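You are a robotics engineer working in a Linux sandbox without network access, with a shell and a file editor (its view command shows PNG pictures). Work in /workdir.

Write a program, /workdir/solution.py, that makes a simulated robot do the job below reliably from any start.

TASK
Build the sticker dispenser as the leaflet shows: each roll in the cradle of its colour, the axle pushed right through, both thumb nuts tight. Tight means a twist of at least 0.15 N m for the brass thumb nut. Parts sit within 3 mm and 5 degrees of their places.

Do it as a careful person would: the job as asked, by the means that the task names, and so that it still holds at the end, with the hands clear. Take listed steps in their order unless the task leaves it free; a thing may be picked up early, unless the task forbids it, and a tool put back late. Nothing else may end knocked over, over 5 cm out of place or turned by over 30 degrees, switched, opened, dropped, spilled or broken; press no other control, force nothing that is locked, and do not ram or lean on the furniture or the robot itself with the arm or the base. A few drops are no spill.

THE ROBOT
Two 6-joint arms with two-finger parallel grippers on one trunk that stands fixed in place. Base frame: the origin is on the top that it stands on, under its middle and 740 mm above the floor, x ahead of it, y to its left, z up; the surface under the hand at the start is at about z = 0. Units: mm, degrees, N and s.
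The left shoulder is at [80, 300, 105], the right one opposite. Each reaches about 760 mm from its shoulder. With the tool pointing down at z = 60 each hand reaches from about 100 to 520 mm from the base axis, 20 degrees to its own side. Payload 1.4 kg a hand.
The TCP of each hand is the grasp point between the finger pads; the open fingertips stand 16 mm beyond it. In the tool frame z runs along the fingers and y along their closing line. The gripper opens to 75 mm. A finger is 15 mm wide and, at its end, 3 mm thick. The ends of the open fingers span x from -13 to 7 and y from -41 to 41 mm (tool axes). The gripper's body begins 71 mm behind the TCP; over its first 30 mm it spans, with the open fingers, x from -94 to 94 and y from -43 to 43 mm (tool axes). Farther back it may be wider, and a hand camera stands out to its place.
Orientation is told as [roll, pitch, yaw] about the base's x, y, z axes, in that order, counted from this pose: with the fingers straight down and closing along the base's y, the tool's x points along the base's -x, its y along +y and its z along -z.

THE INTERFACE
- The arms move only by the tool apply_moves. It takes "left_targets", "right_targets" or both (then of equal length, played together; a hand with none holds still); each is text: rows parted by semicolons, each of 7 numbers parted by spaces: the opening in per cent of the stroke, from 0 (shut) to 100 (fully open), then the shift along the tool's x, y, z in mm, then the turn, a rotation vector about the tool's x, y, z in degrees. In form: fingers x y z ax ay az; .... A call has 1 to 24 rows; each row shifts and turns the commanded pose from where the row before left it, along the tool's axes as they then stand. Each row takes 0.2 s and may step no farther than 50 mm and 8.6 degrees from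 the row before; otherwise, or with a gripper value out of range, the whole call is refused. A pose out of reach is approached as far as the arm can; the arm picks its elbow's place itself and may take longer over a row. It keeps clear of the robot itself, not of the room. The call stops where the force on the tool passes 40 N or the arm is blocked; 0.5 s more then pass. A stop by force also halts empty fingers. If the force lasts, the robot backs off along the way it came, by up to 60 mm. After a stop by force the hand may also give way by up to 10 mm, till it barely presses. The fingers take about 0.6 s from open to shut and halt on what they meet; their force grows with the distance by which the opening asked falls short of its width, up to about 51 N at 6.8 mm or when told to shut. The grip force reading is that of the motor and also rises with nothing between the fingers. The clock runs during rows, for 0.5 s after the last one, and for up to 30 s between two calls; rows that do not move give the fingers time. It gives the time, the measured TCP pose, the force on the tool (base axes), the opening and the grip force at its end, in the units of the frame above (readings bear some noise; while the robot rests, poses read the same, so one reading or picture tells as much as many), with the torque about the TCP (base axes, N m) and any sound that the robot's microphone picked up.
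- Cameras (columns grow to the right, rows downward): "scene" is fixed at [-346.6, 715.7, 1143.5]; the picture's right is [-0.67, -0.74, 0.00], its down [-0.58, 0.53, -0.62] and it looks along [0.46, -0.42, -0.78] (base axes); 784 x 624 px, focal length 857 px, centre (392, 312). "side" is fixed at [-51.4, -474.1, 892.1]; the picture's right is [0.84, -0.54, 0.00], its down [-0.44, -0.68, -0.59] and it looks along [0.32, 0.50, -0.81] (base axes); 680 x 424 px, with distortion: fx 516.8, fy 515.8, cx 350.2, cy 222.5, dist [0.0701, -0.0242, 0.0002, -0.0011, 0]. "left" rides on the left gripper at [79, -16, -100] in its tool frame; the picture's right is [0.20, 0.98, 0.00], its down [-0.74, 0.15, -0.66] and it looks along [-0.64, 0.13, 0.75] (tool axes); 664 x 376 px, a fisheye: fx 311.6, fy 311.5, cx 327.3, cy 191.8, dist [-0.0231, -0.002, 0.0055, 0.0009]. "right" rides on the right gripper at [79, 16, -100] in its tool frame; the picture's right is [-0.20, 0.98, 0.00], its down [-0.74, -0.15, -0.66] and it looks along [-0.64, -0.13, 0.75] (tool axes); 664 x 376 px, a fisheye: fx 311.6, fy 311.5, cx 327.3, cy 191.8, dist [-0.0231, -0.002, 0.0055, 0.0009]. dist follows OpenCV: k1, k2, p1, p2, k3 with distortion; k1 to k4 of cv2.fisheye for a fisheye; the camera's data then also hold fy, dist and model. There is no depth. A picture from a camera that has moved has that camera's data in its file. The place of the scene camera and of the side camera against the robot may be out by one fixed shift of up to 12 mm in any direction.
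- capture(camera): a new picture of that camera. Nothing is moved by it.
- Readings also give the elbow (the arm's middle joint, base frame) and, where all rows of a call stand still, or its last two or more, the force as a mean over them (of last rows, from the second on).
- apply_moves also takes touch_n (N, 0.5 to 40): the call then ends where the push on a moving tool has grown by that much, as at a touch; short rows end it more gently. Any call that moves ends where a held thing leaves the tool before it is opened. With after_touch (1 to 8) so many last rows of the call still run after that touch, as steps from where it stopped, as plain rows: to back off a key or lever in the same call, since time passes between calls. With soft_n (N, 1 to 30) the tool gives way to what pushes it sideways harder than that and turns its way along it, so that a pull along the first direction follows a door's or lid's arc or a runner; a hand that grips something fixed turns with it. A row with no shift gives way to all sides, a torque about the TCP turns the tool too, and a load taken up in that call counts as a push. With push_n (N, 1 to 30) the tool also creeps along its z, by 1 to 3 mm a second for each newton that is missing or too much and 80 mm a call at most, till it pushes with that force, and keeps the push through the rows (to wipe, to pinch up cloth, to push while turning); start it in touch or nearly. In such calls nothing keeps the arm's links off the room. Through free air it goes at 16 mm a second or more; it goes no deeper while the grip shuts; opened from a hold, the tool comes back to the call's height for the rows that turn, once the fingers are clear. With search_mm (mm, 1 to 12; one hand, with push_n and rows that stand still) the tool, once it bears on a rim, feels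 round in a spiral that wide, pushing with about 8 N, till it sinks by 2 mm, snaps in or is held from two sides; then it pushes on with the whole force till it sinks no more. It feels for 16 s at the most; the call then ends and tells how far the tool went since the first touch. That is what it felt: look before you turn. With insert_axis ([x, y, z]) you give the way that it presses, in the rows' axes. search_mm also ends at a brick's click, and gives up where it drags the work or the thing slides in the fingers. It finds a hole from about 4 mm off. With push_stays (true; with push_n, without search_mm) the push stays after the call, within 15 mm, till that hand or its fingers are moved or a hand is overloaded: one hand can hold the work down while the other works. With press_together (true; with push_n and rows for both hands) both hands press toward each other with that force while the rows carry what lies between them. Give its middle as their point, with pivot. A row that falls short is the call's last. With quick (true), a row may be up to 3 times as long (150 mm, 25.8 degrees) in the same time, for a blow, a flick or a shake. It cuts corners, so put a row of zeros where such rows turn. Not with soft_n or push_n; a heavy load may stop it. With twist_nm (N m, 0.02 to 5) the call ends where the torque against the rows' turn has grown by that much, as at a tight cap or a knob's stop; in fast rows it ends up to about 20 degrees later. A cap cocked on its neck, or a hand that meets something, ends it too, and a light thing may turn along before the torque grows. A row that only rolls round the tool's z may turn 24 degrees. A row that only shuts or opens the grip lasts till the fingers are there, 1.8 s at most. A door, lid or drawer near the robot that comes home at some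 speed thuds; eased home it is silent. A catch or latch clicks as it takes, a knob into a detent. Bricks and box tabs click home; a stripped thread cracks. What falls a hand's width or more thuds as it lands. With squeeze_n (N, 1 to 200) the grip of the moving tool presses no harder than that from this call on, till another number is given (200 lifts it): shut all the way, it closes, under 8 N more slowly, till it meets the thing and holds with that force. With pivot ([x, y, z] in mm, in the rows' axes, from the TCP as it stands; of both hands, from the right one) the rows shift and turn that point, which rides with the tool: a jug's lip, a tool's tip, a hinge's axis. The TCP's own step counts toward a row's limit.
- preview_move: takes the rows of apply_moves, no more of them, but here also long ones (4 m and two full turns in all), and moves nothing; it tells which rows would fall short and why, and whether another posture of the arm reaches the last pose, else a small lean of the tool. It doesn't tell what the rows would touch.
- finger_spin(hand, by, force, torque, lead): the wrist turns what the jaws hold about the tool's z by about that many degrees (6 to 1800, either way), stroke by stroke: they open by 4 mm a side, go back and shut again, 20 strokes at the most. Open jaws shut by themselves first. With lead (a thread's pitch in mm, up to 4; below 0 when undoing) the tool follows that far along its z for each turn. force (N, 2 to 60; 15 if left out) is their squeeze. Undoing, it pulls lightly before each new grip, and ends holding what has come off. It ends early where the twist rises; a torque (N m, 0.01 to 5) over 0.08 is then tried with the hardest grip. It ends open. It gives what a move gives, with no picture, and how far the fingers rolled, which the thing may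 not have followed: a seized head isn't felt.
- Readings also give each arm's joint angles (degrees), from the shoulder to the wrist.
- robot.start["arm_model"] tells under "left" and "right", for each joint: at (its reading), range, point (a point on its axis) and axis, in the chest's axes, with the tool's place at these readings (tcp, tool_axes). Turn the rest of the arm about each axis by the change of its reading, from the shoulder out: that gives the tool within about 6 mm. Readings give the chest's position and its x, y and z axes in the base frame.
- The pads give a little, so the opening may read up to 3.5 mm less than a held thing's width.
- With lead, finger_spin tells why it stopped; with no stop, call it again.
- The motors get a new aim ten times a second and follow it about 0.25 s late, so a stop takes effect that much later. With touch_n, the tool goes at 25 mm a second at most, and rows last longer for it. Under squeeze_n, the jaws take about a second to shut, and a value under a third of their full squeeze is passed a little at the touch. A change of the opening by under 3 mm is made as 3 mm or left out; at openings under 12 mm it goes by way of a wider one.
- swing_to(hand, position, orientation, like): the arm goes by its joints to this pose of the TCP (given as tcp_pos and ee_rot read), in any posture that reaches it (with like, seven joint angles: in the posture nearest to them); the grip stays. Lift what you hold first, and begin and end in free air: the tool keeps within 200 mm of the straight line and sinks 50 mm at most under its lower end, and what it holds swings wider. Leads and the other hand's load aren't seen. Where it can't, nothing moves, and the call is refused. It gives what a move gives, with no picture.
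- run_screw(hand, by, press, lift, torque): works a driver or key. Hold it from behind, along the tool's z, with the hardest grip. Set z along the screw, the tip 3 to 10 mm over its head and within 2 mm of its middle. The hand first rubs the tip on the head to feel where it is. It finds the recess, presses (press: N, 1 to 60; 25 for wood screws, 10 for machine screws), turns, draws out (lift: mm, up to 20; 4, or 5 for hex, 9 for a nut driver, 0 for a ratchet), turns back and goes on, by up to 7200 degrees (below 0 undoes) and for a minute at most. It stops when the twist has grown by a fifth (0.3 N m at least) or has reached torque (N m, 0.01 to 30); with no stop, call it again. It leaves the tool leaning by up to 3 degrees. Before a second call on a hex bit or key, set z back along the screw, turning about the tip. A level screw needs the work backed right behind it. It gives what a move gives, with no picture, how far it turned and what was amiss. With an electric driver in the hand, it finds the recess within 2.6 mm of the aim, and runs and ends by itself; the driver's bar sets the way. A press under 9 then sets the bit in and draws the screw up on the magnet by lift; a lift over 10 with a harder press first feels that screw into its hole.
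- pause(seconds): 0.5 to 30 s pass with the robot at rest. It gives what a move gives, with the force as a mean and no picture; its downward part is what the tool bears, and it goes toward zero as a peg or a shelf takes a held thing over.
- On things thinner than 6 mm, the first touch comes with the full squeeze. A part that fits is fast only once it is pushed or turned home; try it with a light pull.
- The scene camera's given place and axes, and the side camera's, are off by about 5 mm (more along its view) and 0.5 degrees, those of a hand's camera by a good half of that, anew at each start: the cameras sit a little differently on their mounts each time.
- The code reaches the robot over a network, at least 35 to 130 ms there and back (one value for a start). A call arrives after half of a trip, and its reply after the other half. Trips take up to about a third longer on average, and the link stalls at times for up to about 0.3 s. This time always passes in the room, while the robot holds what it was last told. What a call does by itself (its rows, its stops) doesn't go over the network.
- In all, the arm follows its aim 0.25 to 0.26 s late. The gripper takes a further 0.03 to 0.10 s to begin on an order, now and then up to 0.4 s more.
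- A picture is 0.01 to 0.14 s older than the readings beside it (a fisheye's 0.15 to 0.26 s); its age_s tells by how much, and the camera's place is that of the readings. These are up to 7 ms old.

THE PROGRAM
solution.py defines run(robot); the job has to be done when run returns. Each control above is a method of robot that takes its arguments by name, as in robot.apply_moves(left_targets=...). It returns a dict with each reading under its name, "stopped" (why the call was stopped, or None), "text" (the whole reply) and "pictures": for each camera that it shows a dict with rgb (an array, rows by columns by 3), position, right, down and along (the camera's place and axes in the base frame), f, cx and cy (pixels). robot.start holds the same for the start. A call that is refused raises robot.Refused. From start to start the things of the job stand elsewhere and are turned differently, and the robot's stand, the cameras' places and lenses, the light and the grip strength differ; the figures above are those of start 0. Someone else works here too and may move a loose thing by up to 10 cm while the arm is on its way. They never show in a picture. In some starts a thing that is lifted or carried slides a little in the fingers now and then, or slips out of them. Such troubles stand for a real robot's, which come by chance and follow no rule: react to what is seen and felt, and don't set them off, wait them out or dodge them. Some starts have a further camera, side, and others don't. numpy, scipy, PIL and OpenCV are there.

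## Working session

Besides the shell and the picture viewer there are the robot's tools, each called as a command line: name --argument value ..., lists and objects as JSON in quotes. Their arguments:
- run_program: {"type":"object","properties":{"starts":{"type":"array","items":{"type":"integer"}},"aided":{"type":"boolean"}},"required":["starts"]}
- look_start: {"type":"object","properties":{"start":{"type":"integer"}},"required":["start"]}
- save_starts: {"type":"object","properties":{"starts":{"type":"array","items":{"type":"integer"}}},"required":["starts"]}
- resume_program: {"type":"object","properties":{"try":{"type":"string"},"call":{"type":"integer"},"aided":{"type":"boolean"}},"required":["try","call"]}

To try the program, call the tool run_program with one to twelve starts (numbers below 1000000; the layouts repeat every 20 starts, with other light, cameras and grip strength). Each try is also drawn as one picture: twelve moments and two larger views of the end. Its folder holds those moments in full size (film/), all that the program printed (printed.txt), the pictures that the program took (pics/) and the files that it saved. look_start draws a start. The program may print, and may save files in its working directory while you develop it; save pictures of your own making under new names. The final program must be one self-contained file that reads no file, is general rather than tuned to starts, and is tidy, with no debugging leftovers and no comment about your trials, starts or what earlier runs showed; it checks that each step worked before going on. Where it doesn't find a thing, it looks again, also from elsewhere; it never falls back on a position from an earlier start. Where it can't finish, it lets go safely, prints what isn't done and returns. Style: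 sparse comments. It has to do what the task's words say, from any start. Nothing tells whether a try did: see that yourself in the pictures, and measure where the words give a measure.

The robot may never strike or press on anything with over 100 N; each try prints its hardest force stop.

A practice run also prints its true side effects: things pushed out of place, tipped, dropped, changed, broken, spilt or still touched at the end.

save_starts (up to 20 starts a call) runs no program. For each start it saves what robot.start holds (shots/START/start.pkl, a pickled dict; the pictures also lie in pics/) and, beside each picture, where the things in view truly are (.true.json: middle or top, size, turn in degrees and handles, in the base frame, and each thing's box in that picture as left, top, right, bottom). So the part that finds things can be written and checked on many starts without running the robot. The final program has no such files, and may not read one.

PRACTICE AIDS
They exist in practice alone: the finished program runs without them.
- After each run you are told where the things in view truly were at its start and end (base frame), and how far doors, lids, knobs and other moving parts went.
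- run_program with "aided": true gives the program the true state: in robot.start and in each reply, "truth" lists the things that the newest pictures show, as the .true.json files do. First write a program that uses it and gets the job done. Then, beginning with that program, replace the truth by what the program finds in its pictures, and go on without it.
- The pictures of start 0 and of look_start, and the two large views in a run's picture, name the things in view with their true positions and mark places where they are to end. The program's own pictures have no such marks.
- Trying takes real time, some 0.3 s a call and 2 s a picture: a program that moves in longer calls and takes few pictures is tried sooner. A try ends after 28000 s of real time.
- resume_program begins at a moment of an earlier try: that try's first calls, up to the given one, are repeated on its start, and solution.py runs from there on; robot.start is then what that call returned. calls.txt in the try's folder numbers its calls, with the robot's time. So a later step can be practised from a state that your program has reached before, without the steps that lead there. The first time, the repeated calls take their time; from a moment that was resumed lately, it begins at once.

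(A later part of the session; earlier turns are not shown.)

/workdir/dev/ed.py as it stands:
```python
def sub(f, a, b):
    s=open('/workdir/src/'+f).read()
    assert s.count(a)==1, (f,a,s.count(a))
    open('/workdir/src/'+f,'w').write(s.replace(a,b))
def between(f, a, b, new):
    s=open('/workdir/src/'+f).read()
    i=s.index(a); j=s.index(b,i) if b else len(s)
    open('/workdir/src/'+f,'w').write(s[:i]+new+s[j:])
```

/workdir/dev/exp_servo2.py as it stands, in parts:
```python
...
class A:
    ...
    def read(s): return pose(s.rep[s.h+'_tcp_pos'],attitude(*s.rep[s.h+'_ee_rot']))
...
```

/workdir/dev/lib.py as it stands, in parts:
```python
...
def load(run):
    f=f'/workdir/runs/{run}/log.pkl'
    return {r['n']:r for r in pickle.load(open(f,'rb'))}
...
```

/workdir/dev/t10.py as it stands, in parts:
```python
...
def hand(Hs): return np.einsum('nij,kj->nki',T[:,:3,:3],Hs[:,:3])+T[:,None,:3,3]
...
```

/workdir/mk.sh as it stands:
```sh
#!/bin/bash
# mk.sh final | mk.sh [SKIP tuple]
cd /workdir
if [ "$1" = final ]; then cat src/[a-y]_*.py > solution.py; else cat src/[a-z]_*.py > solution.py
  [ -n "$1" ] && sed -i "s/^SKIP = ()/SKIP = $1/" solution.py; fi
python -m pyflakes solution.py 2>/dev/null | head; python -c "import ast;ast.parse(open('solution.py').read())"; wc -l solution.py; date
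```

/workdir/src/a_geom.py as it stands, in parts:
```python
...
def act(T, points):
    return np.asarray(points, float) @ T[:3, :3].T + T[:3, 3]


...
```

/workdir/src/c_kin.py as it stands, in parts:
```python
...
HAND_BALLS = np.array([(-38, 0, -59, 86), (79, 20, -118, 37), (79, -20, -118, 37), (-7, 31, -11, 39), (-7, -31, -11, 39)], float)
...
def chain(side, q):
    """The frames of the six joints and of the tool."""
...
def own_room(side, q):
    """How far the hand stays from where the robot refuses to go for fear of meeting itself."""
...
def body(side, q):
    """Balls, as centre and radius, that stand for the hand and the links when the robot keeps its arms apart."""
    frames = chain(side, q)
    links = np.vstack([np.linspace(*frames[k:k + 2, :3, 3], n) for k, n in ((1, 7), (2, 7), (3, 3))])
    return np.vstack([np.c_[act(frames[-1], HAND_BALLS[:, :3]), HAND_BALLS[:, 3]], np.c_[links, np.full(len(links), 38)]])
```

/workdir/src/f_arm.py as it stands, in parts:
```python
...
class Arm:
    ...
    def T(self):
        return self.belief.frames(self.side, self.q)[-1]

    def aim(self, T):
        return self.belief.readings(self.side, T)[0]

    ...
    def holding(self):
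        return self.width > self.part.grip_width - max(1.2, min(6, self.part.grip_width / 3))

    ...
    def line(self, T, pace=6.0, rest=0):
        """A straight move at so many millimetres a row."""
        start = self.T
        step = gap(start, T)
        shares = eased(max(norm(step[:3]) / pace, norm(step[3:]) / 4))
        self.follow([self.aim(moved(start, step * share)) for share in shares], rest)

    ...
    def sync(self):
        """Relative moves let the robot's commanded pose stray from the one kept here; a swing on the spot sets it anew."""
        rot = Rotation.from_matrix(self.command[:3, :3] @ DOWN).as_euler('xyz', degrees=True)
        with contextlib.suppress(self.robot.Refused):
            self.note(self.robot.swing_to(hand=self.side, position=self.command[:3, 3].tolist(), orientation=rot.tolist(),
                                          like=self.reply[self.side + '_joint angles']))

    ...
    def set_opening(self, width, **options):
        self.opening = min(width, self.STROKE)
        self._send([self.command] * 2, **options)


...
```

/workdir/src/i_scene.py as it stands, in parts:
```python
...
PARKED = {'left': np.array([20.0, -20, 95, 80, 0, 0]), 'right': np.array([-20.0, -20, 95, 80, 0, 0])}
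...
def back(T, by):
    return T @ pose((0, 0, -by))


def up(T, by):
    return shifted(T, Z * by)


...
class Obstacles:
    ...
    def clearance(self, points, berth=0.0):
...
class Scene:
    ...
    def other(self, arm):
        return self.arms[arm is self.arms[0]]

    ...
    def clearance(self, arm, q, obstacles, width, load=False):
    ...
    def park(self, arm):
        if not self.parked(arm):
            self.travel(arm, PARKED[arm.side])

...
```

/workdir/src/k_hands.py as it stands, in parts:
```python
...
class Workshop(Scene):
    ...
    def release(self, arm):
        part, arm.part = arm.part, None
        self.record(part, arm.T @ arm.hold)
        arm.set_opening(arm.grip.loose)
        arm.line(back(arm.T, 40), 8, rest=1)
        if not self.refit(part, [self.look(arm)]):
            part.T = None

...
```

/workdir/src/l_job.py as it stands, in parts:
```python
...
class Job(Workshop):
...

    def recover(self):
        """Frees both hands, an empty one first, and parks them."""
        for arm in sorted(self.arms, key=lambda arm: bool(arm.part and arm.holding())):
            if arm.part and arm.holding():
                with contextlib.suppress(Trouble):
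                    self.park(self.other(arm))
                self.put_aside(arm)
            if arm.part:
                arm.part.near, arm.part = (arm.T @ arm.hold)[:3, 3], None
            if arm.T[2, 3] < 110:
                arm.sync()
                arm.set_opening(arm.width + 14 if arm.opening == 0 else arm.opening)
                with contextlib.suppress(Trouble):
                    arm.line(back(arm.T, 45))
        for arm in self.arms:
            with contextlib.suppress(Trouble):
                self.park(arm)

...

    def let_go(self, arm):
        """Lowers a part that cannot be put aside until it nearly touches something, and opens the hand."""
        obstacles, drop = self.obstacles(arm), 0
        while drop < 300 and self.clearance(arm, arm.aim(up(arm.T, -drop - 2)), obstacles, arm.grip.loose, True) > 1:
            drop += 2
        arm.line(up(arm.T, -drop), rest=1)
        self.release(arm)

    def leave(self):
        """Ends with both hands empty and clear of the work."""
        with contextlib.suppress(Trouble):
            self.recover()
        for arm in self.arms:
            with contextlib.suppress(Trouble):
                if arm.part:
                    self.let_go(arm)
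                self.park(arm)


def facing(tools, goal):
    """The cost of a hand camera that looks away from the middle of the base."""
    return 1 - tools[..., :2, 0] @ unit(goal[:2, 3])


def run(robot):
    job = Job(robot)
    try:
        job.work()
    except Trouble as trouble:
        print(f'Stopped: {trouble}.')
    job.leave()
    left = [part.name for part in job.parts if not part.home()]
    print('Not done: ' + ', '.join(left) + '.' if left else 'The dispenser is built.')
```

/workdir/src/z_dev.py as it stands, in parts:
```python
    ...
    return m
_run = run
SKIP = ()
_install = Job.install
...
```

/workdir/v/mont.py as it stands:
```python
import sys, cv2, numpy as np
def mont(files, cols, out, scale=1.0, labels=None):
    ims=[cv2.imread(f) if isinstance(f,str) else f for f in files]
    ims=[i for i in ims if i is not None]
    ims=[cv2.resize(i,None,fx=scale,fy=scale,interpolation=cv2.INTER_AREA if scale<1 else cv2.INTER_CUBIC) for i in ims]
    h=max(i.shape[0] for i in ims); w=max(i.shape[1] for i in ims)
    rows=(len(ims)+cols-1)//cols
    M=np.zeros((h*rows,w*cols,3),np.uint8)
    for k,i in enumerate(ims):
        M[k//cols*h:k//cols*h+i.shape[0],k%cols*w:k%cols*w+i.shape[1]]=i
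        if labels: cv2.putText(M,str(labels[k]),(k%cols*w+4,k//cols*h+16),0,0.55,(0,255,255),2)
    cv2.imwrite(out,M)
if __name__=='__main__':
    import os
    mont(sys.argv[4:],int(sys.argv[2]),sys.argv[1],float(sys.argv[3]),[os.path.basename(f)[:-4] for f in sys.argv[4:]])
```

```bash
cd /workdir; python - <<'EOF'
exec(open('/workdir/dev/lib.py').read())
C=pickle.load(open('runs/028_start65/calls.pkl','rb'))
for c in C[-32:-8]:
    q=c['q']; T=chain(c['side'],q)[-1]
    balls=act(T,HAND_BALLS[:,:3])
    print(c['side'],c['by'],q.round(0),T[:3,3].round(0),'own %.1f cmd %.1f'%(own_room(c['side'],q),own_room(c['side'],c['cmd'])))
print(balls)
fr=chain('left',q); print(fr[:,:3,3])
print(body('right',PARKED['right']))
EOF
```

```text
left g [ -9.  -5. 123.  59.  -1.  33.] [268. 241.  63.] own 65.1 cmd 62.2
left g [ -9.  -5. 123.  59.  -1.  31.] [268. 241.  63.] own 62.3 cmd 58.7
left g [-10.  -5. 123.  59.  -1.  28.] [266. 240.  63.] own 58.5 cmd 58.7
left g [-10.  -6. 115.  69.  -1.  28.] [266. 240. 102.] own 63.9 cmd 64.5
left g [-10.  -6. 115.  69.  -1.  28.] [266. 239. 102.] own 64.1 cmd 64.5
left g [-83.   6. 120.   4. -19. -14.] [  73. -137.   92.] own 49.9 cmd 44.6
left g [-83.   9. 125.  -4. -19. -14.] [  73. -137.   58.] own 32.4 cmd 29.0
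left g [-83.  11. 125.  -6. -18. -14.] [  72. -141.   47.] own 21.8 cmd 18.4
left g [-83.  11. 124.  -7. -18. -14.] [  73. -145.   49.] own 20.9 cmd 18.7
left g [-84.  18. 121. -10. -17. -13.] [  67. -166.   31.] own -7.7 cmd -10.8
left g [-84.  18. 121. -10. -17. -13.] [  66. -169.   33.] own -8.3 cmd -10.8
left g [-85.  18. 121. -10. -17. -13.] [  66. -169.   33.] own -8.2 cmd 9.2
left put_aside [-84.  18. 121. -10. -17. -13.] [  67. -169.   33.] own -8.1 cmd -8.2
left g [-84.  18. 121. -10. -17. -13.] [  67. -169.   33.] own -8.1 cmd 52.1
left put_aside [-84.  18. 121. -10. -17. -13.] [  67. -169.   33.] own -8.1 cmd -8.1
left g [-84.  18. 121. -10. -17. -13.] [  66. -169.   33.] own -8.2 cmd 52.2
left put_aside [-84.  18. 121. -10. -17. -13.] [  67. -169.   33.] own -8.0 cmd -8.2
left g [-84.  18. 121. -10. -17. -13.] [  67. -169.   33.] own -8.0 cmd 52.3
left put_aside [-84.  18. 121. -10. -17. -13.] [  67. -169.   33.] own -8.0 cmd -8.0
left g [-84.  18. 121. -10. -17. -13.] [  67. -169.   33.] own -8.0 cmd 52.3
left put_aside [-84.  18. 121. -10. -17. -13.] [  67. -169.   33.] own -8.0 cmd -8.0
left g [-84.  18. 121. -10. -17. -13.] [  68. -169.   33.] own -7.7 cmd 52.4
left put_aside [-84.  18. 121. -10. -17. -13.] [  68. -169.   33.] own -7.7 cmd -7.7
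left g [-84.  18. 121. -10. -17. -13.] [  68. -169.   33.] own -7.7 cmd 52.6
[[  74.28 -144.28   98.61]
 [ 125.41  -37.41   39.14]
 [  86.9   -26.59   38.94]
 [  98.87 -172.4    45.4 ]
 [  39.18 -155.63   45.09]]
[[  60.    300.    105.  ]
 [  61.99  280.1   105.  ]
 [  70.01  199.85  356.38]
 [  90.62   -6.31  212.51]
 [  96.41  -64.24  166.82]
 [  96.41  -64.24  166.82]
 [  67.8  -168.6    33.1 ]]
[[ 268.62 -375.93  307.6    86.  ]
 [ 152.39 -312.34  311.62   37.  ]
 [ 138.71 -349.93  311.62   37.  ]
 [ 271.89 -344.13  250.99   39.  ]
 [ 250.68 -402.39  250.99   39.  ]
 [  78.79 -306.84  105.     38.  ]
 [  64.65 -301.69  146.35   38.  ]
 [  50.51 -296.55  187.69   38.  ]
 [  36.37 -291.4   229.04   38.  ]
 [  22.23 -286.25  270.39   38.  ]
 [   8.09 -281.11  311.73   38.  ]
 [  -6.05 -275.96  353.08   38.  ]
 [  -6.05 -275.96  353.08   38.  ]
 [  28.58 -288.56  373.31   38.  ]
 [  63.21 -301.17  393.53   38.  ]
 [  97.84 -313.77  413.76   38.  ]
 [ 132.47 -326.38  433.99   38.  ]
 [ 167.1  -338.98  454.22   38.  ]
 [ 201.73 -351.59  474.45   38.  ]
 [ 201.73 -351.59  474.45   38.  ]
 [ 216.43 -356.93  440.91   38.  ]
 [ 231.12 -362.28  407.38   38.  ]]
```

```bash
cd /workdir; cat > /tmp/e.py <<'EOF'
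exec(open('/workdir/dev/ed.py').read())
between('l_job.py', '    def recover(self):', '            if arm.part:\n                arm.part.near', '''    def let_go(self, arm):
        """Lowers a part that cannot be put aside until it nearly touches something, and opens the hand."""
        obstacles, drop = self.obstacles(arm), 0
        while drop < 300 and self.clearance(arm, arm.aim(up(arm.T, -drop - 2)), obstacles, arm.grip.loose, True) > 1:
            drop += 2
        arm.line(up(arm.T, -drop), rest=1)
        self.release(arm)

    def recover(self):
        """Frees both hands, an empty one first, and parks them."""
        for arm in sorted(self.arms, key=lambda arm: bool(arm.part and arm.holding())):
            for free in (self.put_aside, self.put_aside, self.let_go, self.release):
                if arm.part and arm.holding():
                    with contextlib.suppress(Trouble):
                        self.park(self.other(arm))
                    with contextlib.suppress(Trouble):
                        free(arm)
''')
between('l_job.py', '''
    def let_go(self, arm):
        """Lowers a part that cannot be put aside until it nearly touches something, and opens the hand."""
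        obstacles, drop = self.obstacles(arm), 0
        while drop < 300 and self.clearance(arm, arm.aim(up(arm.T, -drop - 2)), obstacles, arm.grip.loose, True) > 1:
            drop += 2
        arm.line(up(arm.T, -drop), rest=1)
        self.release(arm)

    def leave(''', '\n\ndef facing', '')
sub('l_job.py', '    job.leave()\n', '    job.recover()\n')
EOF
python /tmp/e.py; sed -n '/def put_aside/,$p' src/l_job.py
```

```text
    def put_aside(self, arm):
        self.withdraw(arm)
        self.see_held(arm)
        options = [self.leaving(arm, T) for T in self.stations(arm.part)]
        options = [(cost + norm(gap(T, arm.T)[:3]) / 300 + 3 * (arm.part.off(T, arm.part.goal)[0] < 1), T) for cost, T in options if T is not None]
        if not options:
            raise Trouble(f'there is no place to put the {arm.part.name} aside')
        self.set_down(arm, min(options, key=lambda option: option[0])[1])

    def let_go(self, arm):
        """Lowers a part that cannot be put aside until it nearly touches something, and opens the hand."""
        obstacles, drop = self.obstacles(arm), 0
        while drop < 300 and self.clearance(arm, arm.aim(up(arm.T, -drop - 2)), obstacles, arm.grip.loose, True) > 1:
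            drop += 2
        arm.line(up(arm.T, -drop), rest=1)
        self.release(arm)

    def recover(self):
        """Frees both hands, an empty one first, and parks them."""
        for arm in sorted(self.arms, key=lambda arm: bool(arm.part and arm.holding())):
            for free in (self.put_aside, self.put_aside, self.let_go, self.release):
                if arm.part and arm.holding():
                    with contextlib.suppress(Trouble):
                        self.park(self.other(arm))
                    with contextlib.suppress(Trouble):
                        free(arm)
            if arm.part:
                arm.part.near, arm.part = (arm.T @ arm.hold)[:3, 3], None
            if arm.T[2, 3] < 110:
                arm.sync()
                arm.set_opening(arm.width + 14 if arm.opening == 0 else arm.opening)
                with contextlib.suppress(Trouble):
                    arm.line(back(arm.T, 45))
        for arm in self.arms:
            with contextlib.suppress(Trouble):
                self.park(arm)

    def install(self, part):
        failures, failed = 0, False
        for arm in self.arms:
            arm.shunned = []
        for _ in range(18):
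            try:
                if failed:
                    self.recover()
                failed = False
                if part.T is None and not self.find(part):
                    break
                if part.home():
                    return
                self.advance(part)
            except Trouble as trouble:
                print(f'Trying again: {trouble}.')
                failures, failed = failures + 1, True
            if failures > 6:
                break
        raise Trouble(f'the {part.name} could not be put in its place')

    def review(self, parts):
        """Looks the row over from above. Plates and rolls that are on the axle cannot have left it."""
        views = [self.glance(box((-36, 0, 36), (y - 60, y, y + 60), [72]), 190, along=Z) for y in (-55, 55)]
        views = [view for view in views if view and view.located]
        for part in parts if views else ():
            locked = part.pinches and self.axle.in_row(self.axle.last)
            if not (self.gauge(part, views) or locked or part.T is None or self.refit(part, views)):
                part.T = None

    def put_right(self, parts):
        """Corrects one plate or the axle at a time, since they move together, and the rolls last."""
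        for _ in range(20):
            self.review(parts)
            wrong = [part for part in parts if not part.home()]
            if not wrong:
                return
            for part in wrong if isinstance(wrong[0], Roll) else wrong[:1]:
                self.install(part)

    def work(self):
        self.survey()
        row = [*self.plates, self.axle, *self.rolls]
        for stage, checked in ((self.plates, self.plates), (self.rolls, self.plates + self.rolls), ([self.axle], row), ([self.bar, *self.nuts], row)):
            for part in stage:
                self.install(part)
            self.put_right(checked)


def facing(tools, goal):
    """The cost of a hand camera that looks away from the middle of the base."""
    return 1 - tools[..., :2, 0] @ unit(goal[:2, 3])


def run(robot):
    job = Job(robot)
    try:
        job.work()
    except Trouble as trouble:
        print(f'Stopped: {trouble}.')
    job.recover()
    left = [part.name for part in job.parts if not part.home()]
    print('Not done: ' + ', '.join(left) + '.' if left else 'The dispenser is built.')
```

```bash
cd /workdir; cat > /tmp/e.py <<'EOF'
exec(open('/workdir/dev/ed.py').read())
sub('l_job.py', '''                arm.sync()
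                arm.set_opening(arm.width + 14 if arm.opening == 0 else arm.opening)
                with contextlib.suppress(Trouble):
                    arm.line(back(arm.T, 45))
''', '''                with contextlib.suppress(Trouble):
                    arm.sync()
                    arm.set_opening(arm.width + 14 if arm.opening == 0 else arm.opening)
                    arm.line(back(arm.T, 45))
''')
EOF
python /tmp/e.py; export OMP_NUM_THREADS=1; timeout 500 python dev/dry.py 0 3 5 16 2>&1 | cut -c1-400; ./mk.sh
```

```text
0 pur:r3.0 yel:l1.7 gre:r1.7 blu:r1.2 red:r1.2 ora:l1.5 axl:r5.1w19.6 W pee:l1.1 W thu:l1.0 Tl25 thu:r15.3>[ -55. -255.] thu:r0.1 Tl25 Pr0 Pl0 Pl0 Pl15 Pl15 axl:l0.3w19.6 previews 28 sim 446 cpu 8
3 pur:r3.5 yel:l1.2 gre:r1.7 blu:r3.1 red:r1.1 ora:r1.2 axl:r5.1w19.6 W pee:l1.1 W thu:r0.1>[-112. -160.] thu:l0.1 Tl25 thu:r0.3>[ -55. -255.] thu:r0.1 Tl25 Pr0 Pl0 Pl0 Pl15 Pl15 axl:l0.3w19.6 previews 24 sim 446 cpu 9
5 pur:r1.1>[  0. -82.] pur:l1.4 yel:l1.2 gre:r3.0 blu:r1.7 red:r1.7 ora:r1.4 axl:l4.3w19.6 W pee:l1.1 W thu:l0.3 Tl25 thu:r1.0>[ -55. -345.] thu:r0.3 Tl25 Pl0 Pl0 Pl0 Pl15 Pr15 axl:l0.3w19.6 previews 36 sim 492 cpu 10
16 pur:r1.2 yel:r1.2 gre:r1.6 blu:r1.2 red:r1.5 ora:r1.1 axl:r0.3w19.6 W pee:l1.3 W thu:r1.2 Tl25 thu:r0.1 Tr25 Pr0 Pr0 Pl0 Pl15 Pr15 axl:r0.4w19.6 previews 14 sim 427 cpu 6
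2308 solution.py
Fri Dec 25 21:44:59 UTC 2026
```

```bash
cd /workdir; cat > /tmp/e.py <<'EOF'
exec(open('/workdir/dev/ed.py').read())
sub('l_job.py', '''    except Trouble as trouble:
        print(f'Stopped: {trouble}.')
''', '''    except Exception as trouble:
        print(f'Stopped: {trouble}.')
''')
sub('z_dev.py', '''_run = run
''', '''_work = Job.work
def _w(self):
    try: _work(self)
    except Exception as e:
        if not isinstance(e, Trouble): traceback.print_exc(file=sys.stdout)
        raise
Job.work = _w
_run = run
''')
EOF
python /tmp/e.py; ./mk.sh; cp -r src v/src_bak_029
```

```text
2315 solution.py
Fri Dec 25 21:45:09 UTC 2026
```

run_program --starts '[83,84,95,100,85,76,77,78,79,66,68,72]'

```text
start 83: the program ran to its end; ended at 1443 s after 866 calls; force stops 0; side effects: none; picture: runs/029_start83/film.png
truly, at the start (base frame, mm): divider plate middle [340.0, 490.0, 36.0], turned 0.0 degrees; divider plate middle [340.0, 451.0, 36.0], turned 0.0 degrees; divider plate middle [340.0, 412.0, 36.0], turned 0.0 degrees; divider plate middle [340.0, 373.0, 36.0], turned 0.0 degrees; divider plate middle [340.0, 334.0, 36.0], turned 0.0 degrees; divider plate middle [340.0, 295.0, 36.0], turned 0.0 degrees; divider plate middle [340.0, 256.0, 36.0], turned 0.0 degrees; purple sticker roll middle [388.0, -273.0, 40.0], turned -4.0 degrees; yellow sticker roll middle [260.0, -101.0, 40.0], turned 8.0 degrees; green sticker roll middle [398.0, -336.0, 40.0], turned 113.0 degrees; blue sticker roll middle [413.0, -122.0, 40.0], turned -153.0 degrees; red sticker roll middle [308.0, -319.0, 40.0], turned -7.0 degrees; orange sticker roll middle [265.0, -220.0, 40.0], turned -90.0 degrees; steel axle middle [410.0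, 80.0, 28.0], turned -90.0 degrees; peel bar middle [200.0, 375.0, 27.0], turned -90.0 degrees; brass thumb nut middle [129.0, -175.0, 11.0], turned -118.0 degrees
truly, at the end (base frame, mm): divider plate middle [281.0, 179.0, 46.0], turned 0.0 degrees; divider plate middle [280.0, 146.0, 46.0], turned 0.0 degrees; divider plate middle [280.0, 113.0, 46.0], turned 0.0 degrees; divider plate middle [280.0, 81.0, 46.0], turned 0.0 degrees; divider plate middle [280.0, 47.0, 46.0], turned 0.0 degrees; divider plate middle [280.0, 14.0, 46.0], turned 0.0 degrees; divider plate middle [279.0, -18.0, 46.0], turned 0.0 degrees; purple sticker roll middle [280.0, 164.0, 58.0], turned 90.0 degrees; yellow sticker roll middle [279.0, 130.0, 58.0], turned -90.0 degrees; green sticker roll middle [280.0, 98.0, 58.0], turned -90.0 degrees; blue sticker roll middle [281.0, 65.0, 58.0], turned -90.0 degrees; red sticker roll middle [279.0, 33.0, 58.0], turned 90.0 degrees; orange sticker roll middle [280.0, 0.0, 58.0], turned -90.0 degrees; steel axle middle [281.0, 79.0, 57.0], turned -90.0 degrees; peel bar middle [218.0, 80.0, 40.0], turned 90.0 degrees; brass thumb nut middle [218.0, -33.0, 49.0], turned -14.0 degrees

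start 84: the program ran to its end; ended at 1696 s after 991 calls; force stops 0; side effects: none; picture: runs/029_start84/film.png
truly, at the start (base frame, mm): divider plate middle [390.0, 540.0, 36.0], turned 0.0 degrees; divider plate middle [390.0, 501.0, 36.0], turned 0.0 degrees; divider plate middle [390.0, 462.0, 36.0], turned 0.0 degrees; divider plate middle [390.0, 423.0, 36.0], turned 0.0 degrees; divider plate middle [390.0, 384.0, 36.0], turned 0.0 degrees; divider plate middle [390.0, 345.0, 36.0], turned 0.0 degrees; divider plate middle [390.0, 306.0, 36.0], turned 0.0 degrees; purple sticker roll middle [474.0, -168.0, 40.0], turned -89.0 degrees; yellow sticker roll middle [315.0, -85.0, 40.0], turned -90.0 degrees; green sticker roll middle [435.0, -288.0, 40.0], turned 98.0 degrees; blue sticker roll middle [412.0, -48.0, 40.0], turned 115.0 degrees; red sticker roll middle [356.0, -264.0, 40.0], turned -167.0 degrees; orange sticker roll middle [315.0, -170.0, 40.0], turned -90.0 degrees; steel axle middle [460.0, 130.0, 28.0], turned -90.0 degrees; peel bar middle [250.0, 425.0, 27.0], turned -90.0 degrees; brass thumb nut middle [176.0, -127.0, 6.0], turned 29.0 degrees
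truly, at the end (base frame, mm): divider plate middle [331.0, 230.0, 46.0], turned 0.0 degrees; divider plate middle [330.0, 196.0, 46.0], turned 0.0 degrees; divider plate middle [330.0, 164.0, 46.0], turned 0.0 degrees; divider plate middle [330.0, 131.0, 46.0], turned 0.0 degrees; divider plate middle [330.0, 98.0, 46.0], turned 0.0 degrees; divider plate middle [330.0, 64.0, 46.0], turned 0.0 degrees; divider plate middle [330.0, 31.0, 46.0], turned 0.0 degrees; purple sticker roll middle [329.0, 214.0, 58.0], turned -90.0 degrees; yellow sticker roll middle [330.0, 180.0, 58.0], turned -90.0 degrees; green sticker roll middle [330.0, 149.0, 58.0], turned -91.0 degrees; blue sticker roll middle [330.0, 116.0, 58.0], turned 90.0 degrees; red sticker roll middle [329.0, 82.0, 58.0], turned -90.0 degrees; orange sticker roll middle [329.0, 49.0, 58.0], turned -90.0 degrees; steel axle middle [331.0, 130.0, 57.0], turned -90.0 degrees; peel bar middle [267.0, 131.0, 40.0], turned 90.0 degrees; brass thumb nut middle [268.0, 17.0, 49.0], turned 76.0 degrees

start 95: the program ran to its end; ended at 1746 s after 1151 calls; force stops 0; side effects: none; picture: runs/029_start95/film.png
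truly, at the start (base frame, mm): divider plate middle [340.0, 440.0, 36.0], turned 0.0 degrees; divider plate middle [340.0, 401.0, 36.0], turned 0.0 degrees; divider plate middle [340.0, 362.0, 36.0], turned 0.0 degrees; divider plate middle [340.0, 323.0, 36.0], turned 0.0 degrees; divider plate middle [340.0, 284.0, 36.0], turned 0.0 degrees; divider plate middle [340.0, 245.0, 36.0], turned 0.0 degrees; divider plate middle [340.0, 206.0, 36.0], turned 0.0 degrees; purple sticker roll middle [396.0, -245.0, 40.0], turned -90.0 degrees; yellow sticker roll middle [265.0, -185.0, 40.0], turned -90.0 degrees; green sticker roll middle [338.0, -376.0, 40.0], turned 6.0 degrees; blue sticker roll middle [369.0, -133.0, 40.0], turned -75.0 degrees; red sticker roll middle [262.0, -375.0, 40.0], turned 137.0 degrees; orange sticker roll middle [283.0, -305.0, 40.0], turned -136.0 degrees; steel axle middle [410.0, 30.0, 28.0], turned -90.0 degrees; peel bar middle [200.0, 325.0, 27.0], turned -90.0 degrees; brass thumb nut middle [125.0, -227.0, 6.0], turned 174.0 degrees
truly, at the end (base frame, mm): divider plate middle [281.0, 130.0, 46.0], turned 0.0 degrees; divider plate middle [281.0, 97.0, 46.0], turned 0.0 degrees; divider plate middle [280.0, 63.0, 46.0], turned 0.0 degrees; divider plate middle [280.0, 30.0, 46.0], turned 0.0 degrees; divider plate middle [280.0, -2.0, 46.0], turned 0.0 degrees; divider plate middle [280.0, -35.0, 46.0], turned 0.0 degrees; divider plate middle [280.0, -69.0, 46.0], turned 0.0 degrees; purple sticker roll middle [280.0, 113.0, 58.0], turned -90.0 degrees; yellow sticker roll middle [282.0, 82.0, 58.0], turned -90.0 degrees; green sticker roll middle [281.0, 47.0, 58.0], turned 89.0 degrees; blue sticker roll middle [280.0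, 15.0, 58.0], turned -90.0 degrees; red sticker roll middle [280.0, -19.0, 58.0], turned -90.0 degrees; orange sticker roll middle [280.0, -54.0, 58.0], turned -90.0 degrees; steel axle middle [280.0, 30.0, 57.0], turned -90.0 degrees; peel bar middle [218.0, 31.0, 40.0], turned 90.0 degrees; brass thumb nut middle [218.0, -83.0, 49.0], turned 175.0 degrees

start 100: the program ran to its end; ended at 1803 s after 1074 calls; force stops 0; side effects: none; picture: runs/029_start100/film.png
truly, at the start (base frame, mm): divider plate middle [340.0, 490.0, 36.0], turned 0.0 degrees; divider plate middle [340.0, 451.0, 36.0], turned 0.0 degrees; divider plate middle [340.0, 412.0, 36.0], turned 0.0 degrees; divider plate middle [340.0, 373.0, 36.0], turned 0.0 degrees; divider plate middle [340.0, 334.0, 36.0], turned 0.0 degrees; divider plate middle [340.0, 295.0, 36.0], turned 0.0 degrees; divider plate middle [340.0, 256.0, 36.0], turned 0.0 degrees; purple sticker roll middle [425.0, -251.0, 40.0], turned 125.0 degrees; yellow sticker roll middle [265.0, -135.0, 40.0], turned -90.0 degrees; green sticker roll middle [404.0, -335.0, 40.0], turned -107.0 degrees; blue sticker roll middle [373.0, -80.0, 40.0], turned -58.0 degrees; red sticker roll middle [215.0, -297.0, 40.0], turned 93.0 degrees; orange sticker roll middle [203.0, -204.0, 40.0], turned 23.0 degrees; steel axle middle [410.0, 80.0, 28.0], turned -90.0 degrees; peel bar middle [200.0, 375.0, 27.0], turned -90.0 degrees; brass thumb nut middle [147.0, -176.0, 18.0], turned -84.0 degrees
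truly, at the end (base frame, mm): divider plate middle [281.0, 179.0, 46.0], turned 0.0 degrees; divider plate middle [280.0, 146.0, 46.0], turned 0.0 degrees; divider plate middle [280.0, 113.0, 46.0], turned 0.0 degrees; divider plate middle [280.0, 80.0, 46.0], turned 0.0 degrees; divider plate middle [280.0, 47.0, 46.0], turned 0.0 degrees; divider plate middle [280.0, 14.0, 46.0], turned 0.0 degrees; divider plate middle [280.0, -18.0, 46.0], turned 0.0 degrees; purple sticker roll middle [280.0, 165.0, 58.0], turned -90.0 degrees; yellow sticker roll middle [279.0, 130.0, 58.0], turned -90.0 degrees; green sticker roll middle [280.0, 98.0, 58.0], turned -90.0 degrees; blue sticker roll middle [279.0, 65.0, 58.0], turned 90.0 degrees; red sticker roll middle [279.0, 32.0, 58.0], turned -90.0 degrees; orange sticker roll middle [279.0, -3.0, 58.0], turned 90.0 degrees; steel axle middle [280.0, 78.0, 57.0], turned -90.0 degrees; peel bar middle [218.0, 81.0, 40.0], turned 90.0 degrees; brass thumb nut middle [218.0, 194.0, 49.0], turned 119.0 degrees

start 85: the program ran to its end; ended at 1580 s after 924 calls; force stops 0; side effects: none; picture: runs/029_start85/film.png
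truly, at the start (base frame, mm): divider plate middle [390.0, 540.0, 36.0], turned 0.0 degrees; divider plate middle [390.0, 501.0, 36.0], turned 0.0 degrees; divider plate middle [390.0, 462.0, 36.0], turned 0.0 degrees; divider plate middle [390.0, 423.0, 36.0], turned 0.0 degrees; divider plate middle [390.0, 384.0, 36.0], turned 0.0 degrees; divider plate middle [390.0, 345.0, 36.0], turned 0.0 degrees; divider plate middle [390.0, 306.0, 36.0], turned 0.0 degrees; purple sticker roll middle [431.0, -205.0, 40.0], turned 71.0 degrees; yellow sticker roll middle [315.0, -85.0, 40.0], turned -90.0 degrees; green sticker roll middle [391.0, -293.0, 40.0], turned 123.0 degrees; blue sticker roll middle [437.0, -56.0, 40.0], turned -24.0 degrees; red sticker roll middle [270.0, -284.0, 40.0], turned -17.0 degrees; orange sticker roll middle [325.0, -225.0, 40.0], turned -1.0 degrees; steel axle middle [460.0, 130.0, 28.0], turned -90.0 degrees; peel bar middle [250.0, 425.0, 27.0], turned -90.0 degrees; brass thumb nut middle [230.0, -130.0, 18.0], turned -90.0 degrees
truly, at the end (base frame, mm): divider plate middle [330.0, 229.0, 46.0], turned 0.0 degrees; divider plate middle [330.0, 196.0, 46.0], turned 0.0 degrees; divider plate middle [330.0, 163.0, 46.0], turned 0.0 degrees; divider plate middle [330.0, 131.0, 46.0], turned 0.0 degrees; divider plate middle [329.0, 98.0, 46.0], turned 0.0 degrees; divider plate middle [330.0, 64.0, 46.0], turned 0.0 degrees; divider plate middle [329.0, 32.0, 46.0], turned 0.0 degrees; purple sticker roll middle [329.0, 213.0, 58.0], turned 90.0 degrees; yellow sticker roll middle [329.0, 181.0, 58.0], turned -90.0 degrees; green sticker roll middle [330.0, 148.0, 58.0], turned -92.0 degrees; blue sticker roll middle [329.0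, 114.0, 58.0], turned -90.0 degrees; red sticker roll middle [329.0, 83.0, 58.0], turned 90.0 degrees; orange sticker roll middle [330.0, 49.0, 58.0], turned 90.0 degrees; steel axle middle [330.0, 131.0, 57.0], turned -90.0 degrees; peel bar middle [268.0, 131.0, 40.0], turned 90.0 degrees; brass thumb nut middle [268.0, 245.0, 49.0], turned -23.0 degrees

start 76: the program ran to its end; ended at 1568 s after 905 calls; force stops 0; side effects: none; picture: runs/029_start76/film.png
truly, at the start (base frame, mm): divider plate middle [390.0, 340.0, 36.0], turned 0.0 degrees; divider plate middle [390.0, 301.0, 36.0], turned 0.0 degrees; divider plate middle [390.0, 262.0, 36.0], turned 0.0 degrees; divider plate middle [390.0, 223.0, 36.0], turned 0.0 degrees; divider plate middle [390.0, 184.0, 36.0], turned 0.0 degrees; divider plate middle [390.0, 145.0, 36.0], turned 0.0 degrees; divider plate middle [390.0, 106.0, 36.0], turned 0.0 degrees; purple sticker roll middle [446.0, -399.0, 40.0], turned -126.0 degrees; yellow sticker roll middle [313.0, -267.0, 40.0], turned -77.0 degrees; green sticker roll middle [425.0, -455.0, 40.0], turned -90.0 degrees; blue sticker roll middle [412.0, -259.0, 40.0], turned -81.0 degrees; red sticker roll middle [360.0, -488.0, 40.0], turned 159.0 degrees; orange sticker roll middle [344.0, -412.0, 40.0], turned -6.0 degrees; steel axle middle [460.0, -70.0, 28.0], turned -90.0 degrees; peel bar middle [250.0, 225.0, 27.0], turned -90.0 degrees; brass thumb nut middle [230.0, -330.0, 18.0], turned -90.0 degrees
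truly, at the end (base frame, mm): divider plate middle [331.0, 30.0, 46.0], turned 0.0 degrees; divider plate middle [330.0, -4.0, 46.0], turned 0.0 degrees; divider plate middle [330.0, -37.0, 46.0], turned 0.0 degrees; divider plate middle [330.0, -70.0, 46.0], turned 0.0 degrees; divider plate middle [330.0, -103.0, 46.0], turned 0.0 degrees; divider plate middle [329.0, -136.0, 46.0], turned 0.0 degrees; divider plate middle [329.0, -169.0, 46.0], turned 0.0 degrees; purple sticker roll middle [329.0, 14.0, 58.0], turned -90.0 degrees; yellow sticker roll middle [329.0, -19.0, 58.0], turned 89.0 degrees; green sticker roll middle [329.0, -52.0, 58.0], turned 90.0 degrees; blue sticker roll middle [329.0, -86.0, 58.0], turned -90.0 degrees; red sticker roll middle [330.0, -118.0, 58.0], turned -90.0 degrees; orange sticker roll middle [330.0, -150.0, 58.0], turned 90.0 degrees; steel axle middle [330.0, -70.0, 57.0], turned -90.0 degrees; peel bar middle [268.0, -70.0, 40.0], turned -90.0 degrees; brass thumb nut middle [269.0, 45.0, 49.0], turned -132.0 degrees

start 77: the program ran to its end; ended at 1314 s after 754 calls; force stops 0; side effects: none; picture: runs/029_start77/film.png
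truly, at the start (base frame, mm): divider plate middle [390.0, 440.0, 36.0], turned 0.0 degrees; divider plate middle [390.0, 401.0, 36.0], turned 0.0 degrees; divider plate middle [390.0, 362.0, 36.0], turned 0.0 degrees; divider plate middle [390.0, 323.0, 36.0], turned 0.0 degrees; divider plate middle [390.0, 284.0, 36.0], turned 0.0 degrees; divider plate middle [390.0, 245.0, 36.0], turned 0.0 degrees; divider plate middle [390.0, 206.0, 36.0], turned 0.0 degrees; purple sticker roll middle [425.0, -270.0, 40.0], turned -90.0 degrees; yellow sticker roll middle [344.0, -147.0, 40.0], turned -100.0 degrees; green sticker roll middle [472.0, -331.0, 40.0], turned -160.0 degrees; blue sticker roll middle [483.0, -174.0, 40.0], turned -179.0 degrees; red sticker roll middle [250.0, -381.0, 40.0], turned 49.0 degrees; orange sticker roll middle [329.0, -297.0, 40.0], turned 45.0 degrees; steel axle middle [460.0, 30.0, 28.0], turned -90.0 degrees; peel bar middle [250.0, 325.0, 27.0], turned -90.0 degrees; brass thumb nut middle [230.0, -230.0, 18.0], turned -90.0 degrees
truly, at the end (base frame, mm): divider plate middle [330.0, 129.0, 46.0], turned 0.0 degrees; divider plate middle [330.0, 96.0, 46.0], turned 0.0 degrees; divider plate middle [329.0, 63.0, 46.0], turned 0.0 degrees; divider plate middle [329.0, 30.0, 46.0], turned 0.0 degrees; divider plate middle [329.0, -3.0, 46.0], turned 0.0 degrees; divider plate middle [329.0, -36.0, 46.0], turned 0.0 degrees; divider plate middle [329.0, -69.0, 46.0], turned 0.0 degrees; purple sticker roll middle [329.0, 114.0, 58.0], turned -90.0 degrees; yellow sticker roll middle [329.0, 81.0, 58.0], turned -90.0 degrees; green sticker roll middle [329.0, 48.0, 58.0], turned -90.0 degrees; blue sticker roll middle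 [330.0, 15.0, 58.0], turned -90.0 degrees; red sticker roll middle [329.0, -19.0, 58.0], turned 90.0 degrees; orange sticker roll middle [329.0, -53.0, 58.0], turned 90.0 degrees; steel axle middle [329.0, 30.0, 57.0], turned -90.0 degrees; peel bar middle [267.0, 30.0, 40.0], turned 90.0 degrees; brass thumb nut middle [268.0, 144.0, 49.0], turned -74.0 degrees

start 78: the program ran to its end; ended at 1383 s after 805 calls; force stops 0; side effects: none; picture: runs/029_start78/film.png
truly, at the start (base frame, mm): divider plate middle [390.0, 390.0, 36.0], turned 0.0 degrees; divider plate middle [390.0, 351.0, 36.0], turned 0.0 degrees; divider plate middle [390.0, 312.0, 36.0], turned 0.0 degrees; divider plate middle [390.0, 273.0, 36.0], turned 0.0 degrees; divider plate middle [390.0, 234.0, 36.0], turned 0.0 degrees; divider plate middle [390.0, 195.0, 36.0], turned 0.0 degrees; divider plate middle [390.0, 156.0, 36.0], turned 0.0 degrees; purple sticker roll middle [473.0, -319.0, 40.0], turned -149.0 degrees; yellow sticker roll middle [361.0, -240.0, 40.0], turned -14.0 degrees; green sticker roll middle [437.0, -379.0, 40.0], turned -57.0 degrees; blue sticker roll middle [426.0, -208.0, 40.0], turned -52.0 degrees; red sticker roll middle [257.0, -385.0, 40.0], turned -106.0 degrees; orange sticker roll middle [322.0, -349.0, 40.0], turned -177.0 degrees; steel axle middle [460.0, -20.0, 28.0], turned -90.0 degrees; peel bar middle [250.0, 275.0, 27.0], turned -90.0 degrees; brass thumb nut middle [230.0, -280.0, 18.0], turned -90.0 degrees
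truly, at the end (base frame, mm): divider plate middle [329.0, 79.0, 46.0], turned -1.0 degrees; divider plate middle [329.0, 46.0, 46.0], turned -1.0 degrees; divider plate middle [329.0, 13.0, 46.0], turned 0.0 degrees; divider plate middle [329.0, -20.0, 46.0], turned 0.0 degrees; divider plate middle [328.0, -53.0, 46.0], turned -1.0 degrees; divider plate middle [328.0, -86.0, 46.0], turned -1.0 degrees; divider plate middle [328.0, -119.0, 46.0], turned -1.0 degrees; purple sticker roll middle [329.0, 64.0, 58.0], turned -91.0 degrees; yellow sticker roll middle [330.0, 29.0, 58.0], turned 90.0 degrees; green sticker roll middle [329.0, -3.0, 58.0], turned 90.0 degrees; blue sticker roll middle [329.0, -36.0, 58.0], turned 90.0 degrees; red sticker roll middle [328.0, -69.0, 58.0], turned 90.0 degrees; orange sticker roll middle [328.0, -104.0, 58.0], turned -90.0 degrees; steel axle middle [328.0, -20.0, 57.0], turned -90.0 degrees; peel bar middle [266.0, -19.0, 40.0], turned -90.0 degrees; brass thumb nut middle [268.0, 94.0, 49.0], turned -160.0 degrees

start 79: the program ran to its end; ended at 1362 s after 782 calls; force stops 0; side effects: none; picture: runs/029_start79/film.png
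truly, at the start (base frame, mm): divider plate middle [390.0, 490.0, 36.0], turned 0.0 degrees; divider plate middle [390.0, 451.0, 36.0], turned 0.0 degrees; divider plate middle [390.0, 412.0, 36.0], turned 0.0 degrees; divider plate middle [390.0, 373.0, 36.0], turned 0.0 degrees; divider plate middle [390.0, 334.0, 36.0], turned 0.0 degrees; divider plate middle [390.0, 295.0, 36.0], turned 0.0 degrees; divider plate middle [390.0, 256.0, 36.0], turned 0.0 degrees; purple sticker roll middle [392.0, -254.0, 40.0], turned 119.0 degrees; yellow sticker roll middle [315.0, -99.0, 40.0], turned 166.0 degrees; green sticker roll middle [481.0, -313.0, 40.0], turned -45.0 degrees; blue sticker roll middle [465.0, -111.0, 40.0], turned -162.0 degrees; red sticker roll middle [301.0, -347.0, 40.0], turned 63.0 degrees; orange sticker roll middle [315.0, -220.0, 40.0], turned -90.0 degrees; steel axle middle [460.0, 80.0, 28.0], turned -90.0 degrees; peel bar middle [250.0, 375.0, 27.0], turned -90.0 degrees; brass thumb nut middle [230.0, -180.0, 18.0], turned -90.0 degrees
truly, at the end (base frame, mm): divider plate middle [330.0, 179.0, 46.0], turned 0.0 degrees; divider plate middle [330.0, 146.0, 46.0], turned 0.0 degrees; divider plate middle [330.0, 114.0, 46.0], turned 0.0 degrees; divider plate middle [330.0, 80.0, 46.0], turned 0.0 degrees; divider plate middle [331.0, 47.0, 46.0], turned 0.0 degrees; divider plate middle [330.0, 15.0, 46.0], turned 0.0 degrees; divider plate middle [330.0, -19.0, 46.0], turned 0.0 degrees; purple sticker roll middle [330.0, 164.0, 58.0], turned -90.0 degrees; yellow sticker roll middle [329.0, 130.0, 58.0], turned 90.0 degrees; green sticker roll middle [330.0, 98.0, 58.0], turned 90.0 degrees; blue sticker roll middle [330.0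, 64.0, 58.0], turned -90.0 degrees; red sticker roll middle [331.0, 33.0, 58.0], turned 90.0 degrees; orange sticker roll middle [330.0, 0.0, 58.0], turned -90.0 degrees; steel axle middle [330.0, 80.0, 57.0], turned -90.0 degrees; peel bar middle [267.0, 82.0, 40.0], turned 90.0 degrees; brass thumb nut middle [268.0, -33.0, 49.0], turned -46.0 degrees

start 66: the program ran to its end; ended at 1360 s after 762 calls; force stops 0; side effects: none; picture: runs/029_start66/film.png
truly, at the start (base frame, mm): divider plate middle [390.0, 390.0, 36.0], turned 0.0 degrees; divider plate middle [390.0, 351.0, 36.0], turned 0.0 degrees; divider plate middle [390.0, 312.0, 36.0], turned 0.0 degrees; divider plate middle [390.0, 273.0, 36.0], turned 0.0 degrees; divider plate middle [390.0, 234.0, 36.0], turned 0.0 degrees; divider plate middle [390.0, 195.0, 36.0], turned 0.0 degrees; divider plate middle [390.0, 156.0, 36.0], turned 0.0 degrees; purple sticker roll middle [461.0, -348.0, 40.0], turned 33.0 degrees; yellow sticker roll middle [315.0, -235.0, 40.0], turned -90.0 degrees; green sticker roll middle [437.0, -435.0, 40.0], turned -146.0 degrees; blue sticker roll middle [481.0, -231.0, 40.0], turned 104.0 degrees; red sticker roll middle [311.0, -435.0, 40.0], turned -138.0 degrees; orange sticker roll middle [296.0, -365.0, 40.0], turned 80.0 degrees; steel axle middle [460.0, -20.0, 28.0], turned -90.0 degrees; peel bar middle [250.0, 275.0, 27.0], turned -90.0 degrees; brass thumb nut middle [246.0, -281.0, 18.0], turned 36.0 degrees
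truly, at the end (base frame, mm): divider plate middle [330.0, 79.0, 46.0], turned 0.0 degrees; divider plate middle [329.0, 46.0, 46.0], turned 0.0 degrees; divider plate middle [329.0, 13.0, 46.0], turned 0.0 degrees; divider plate middle [329.0, -20.0, 46.0], turned 0.0 degrees; divider plate middle [329.0, -53.0, 46.0], turned 0.0 degrees; divider plate middle [329.0, -86.0, 46.0], turned 0.0 degrees; divider plate middle [328.0, -119.0, 46.0], turned 0.0 degrees; purple sticker roll middle [329.0, 63.0, 58.0], turned 90.0 degrees; yellow sticker roll middle [329.0, 31.0, 58.0], turned -91.0 degrees; green sticker roll middle [329.0, -4.0, 58.0], turned -90.0 degrees; blue sticker roll middle [329.0, -37.0, 58.0], turned -90.0 degrees; red sticker roll middle [329.0, -68.0, 58.0], turned -90.0 degrees; orange sticker roll middle [329.0, -104.0, 58.0], turned -90.0 degrees; steel axle middle [329.0, -20.0, 57.0], turned -90.0 degrees; peel bar middle [267.0, -21.0, 40.0], turned -90.0 degrees; brass thumb nut middle [268.0, 94.0, 49.0], turned -104.0 degrees

start 68: the program ran to its end; ended at 1893 s after 1171 calls; force stops 0; side effects: none; picture: runs/029_start68/film.png
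truly, at the start (base frame, mm): divider plate middle [390.0, 590.0, 36.0], turned 0.0 degrees; divider plate middle [390.0, 551.0, 36.0], turned 0.0 degrees; divider plate middle [390.0, 512.0, 36.0], turned 0.0 degrees; divider plate middle [390.0, 473.0, 36.0], turned 0.0 degrees; divider plate middle [390.0, 434.0, 36.0], turned 0.0 degrees; divider plate middle [390.0, 395.0, 36.0], turned 0.0 degrees; divider plate middle [390.0, 356.0, 36.0], turned 0.0 degrees; purple sticker roll middle [464.0, -102.0, 40.0], turned 63.0 degrees; yellow sticker roll middle [353.0, -20.0, 40.0], turned -173.0 degrees; green sticker roll middle [447.0, -167.0, 40.0], turned 57.0 degrees; blue sticker roll middle [481.0, 2.0, 40.0], turned -101.0 degrees; red sticker roll middle [315.0, -205.0, 40.0], turned -90.0 degrees; orange sticker roll middle [315.0, -120.0, 40.0], turned -90.0 degrees; steel axle middle [460.0, 180.0, 28.0], turned -90.0 degrees; peel bar middle [250.0, 475.0, 27.0], turned -90.0 degrees; brass thumb nut middle [230.0, -80.0, 18.0], turned -90.0 degrees
truly, at the end (base frame, mm): divider plate middle [330.0, 280.0, 46.0], turned 0.0 degrees; divider plate middle [330.0, 247.0, 46.0], turned 0.0 degrees; divider plate middle [330.0, 214.0, 46.0], turned 0.0 degrees; divider plate middle [330.0, 181.0, 46.0], turned 0.0 degrees; divider plate middle [330.0, 148.0, 46.0], turned 0.0 degrees; divider plate middle [330.0, 115.0, 46.0], turned 0.0 degrees; divider plate middle [330.0, 82.0, 46.0], turned 0.0 degrees; purple sticker roll middle [329.0, 265.0, 58.0], turned -90.0 degrees; yellow sticker roll middle [329.0, 232.0, 58.0], turned -90.0 degrees; green sticker roll middle [329.0, 197.0, 58.0], turned -90.0 degrees; blue sticker roll middle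 [331.0, 165.0, 58.0], turned -90.0 degrees; red sticker roll middle [329.0, 131.0, 58.0], turned -90.0 degrees; orange sticker roll middle [329.0, 99.0, 58.0], turned -90.0 degrees; steel axle middle [330.0, 179.0, 57.0], turned -89.0 degrees; peel bar middle [267.0, 181.0, 40.0], turned 90.0 degrees; brass thumb nut middle [268.0, 67.0, 49.0], turned -83.0 degrees

start 72: the program ran to its end; ended at 1607 s after 946 calls; force stops 0; side effects: none; picture: runs/029_start72/film.png
truly, at the start (base frame, mm): divider plate middle [390.0, 590.0, 36.0], turned 0.0 degrees; divider plate middle [390.0, 551.0, 36.0], turned 0.0 degrees; divider plate middle [390.0, 512.0, 36.0], turned 0.0 degrees; divider plate middle [390.0, 473.0, 36.0], turned 0.0 degrees; divider plate middle [390.0, 434.0, 36.0], turned 0.0 degrees; divider plate middle [390.0, 395.0, 36.0], turned 0.0 degrees; divider plate middle [390.0, 356.0, 36.0], turned 0.0 degrees; purple sticker roll middle [425.0, -120.0, 40.0], turned -90.0 degrees; yellow sticker roll middle [315.0, -35.0, 40.0], turned -90.0 degrees; green sticker roll middle [425.0, -205.0, 40.0], turned -90.0 degrees; blue sticker roll middle [453.0, 28.0, 40.0], turned 88.0 degrees; red sticker roll middle [350.0, -235.0, 40.0], turned 30.0 degrees; orange sticker roll middle [272.0, -124.0, 40.0], turned 167.0 degrees; steel axle middle [460.0, 180.0, 28.0], turned -90.0 degrees; peel bar middle [250.0, 475.0, 27.0], turned -90.0 degrees; brass thumb nut middle [230.0, -80.0, 18.0], turned -90.0 degrees
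truly, at the end (base frame, mm): divider plate middle [329.0, 280.0, 46.0], turned 0.0 degrees; divider plate middle [329.0, 247.0, 46.0], turned 0.0 degrees; divider plate middle [329.0, 214.0, 46.0], turned 0.0 degrees; divider plate middle [329.0, 181.0, 46.0], turned 0.0 degrees; divider plate middle [329.0, 148.0, 46.0], turned 0.0 degrees; divider plate middle [329.0, 115.0, 46.0], turned 0.0 degrees; divider plate middle [329.0, 82.0, 46.0], turned 0.0 degrees; purple sticker roll middle [329.0, 263.0, 58.0], turned -90.0 degrees; yellow sticker roll middle [330.0, 229.0, 58.0], turned -90.0 degrees; green sticker roll middle [329.0, 198.0, 58.0], turned -90.0 degrees; blue sticker roll middle [329.0, 164.0, 58.0], turned 90.0 degrees; red sticker roll middle [329.0, 132.0, 58.0], turned 90.0 degrees; orange sticker roll middle [329.0, 98.0, 58.0], turned 90.0 degrees; steel axle middle [329.0, 181.0, 57.0], turned -90.0 degrees; peel bar middle [267.0, 181.0, 40.0], turned 90.0 degrees; brass thumb nut middle [268.0, 295.0, 49.0], turned -164.0 degrees
```

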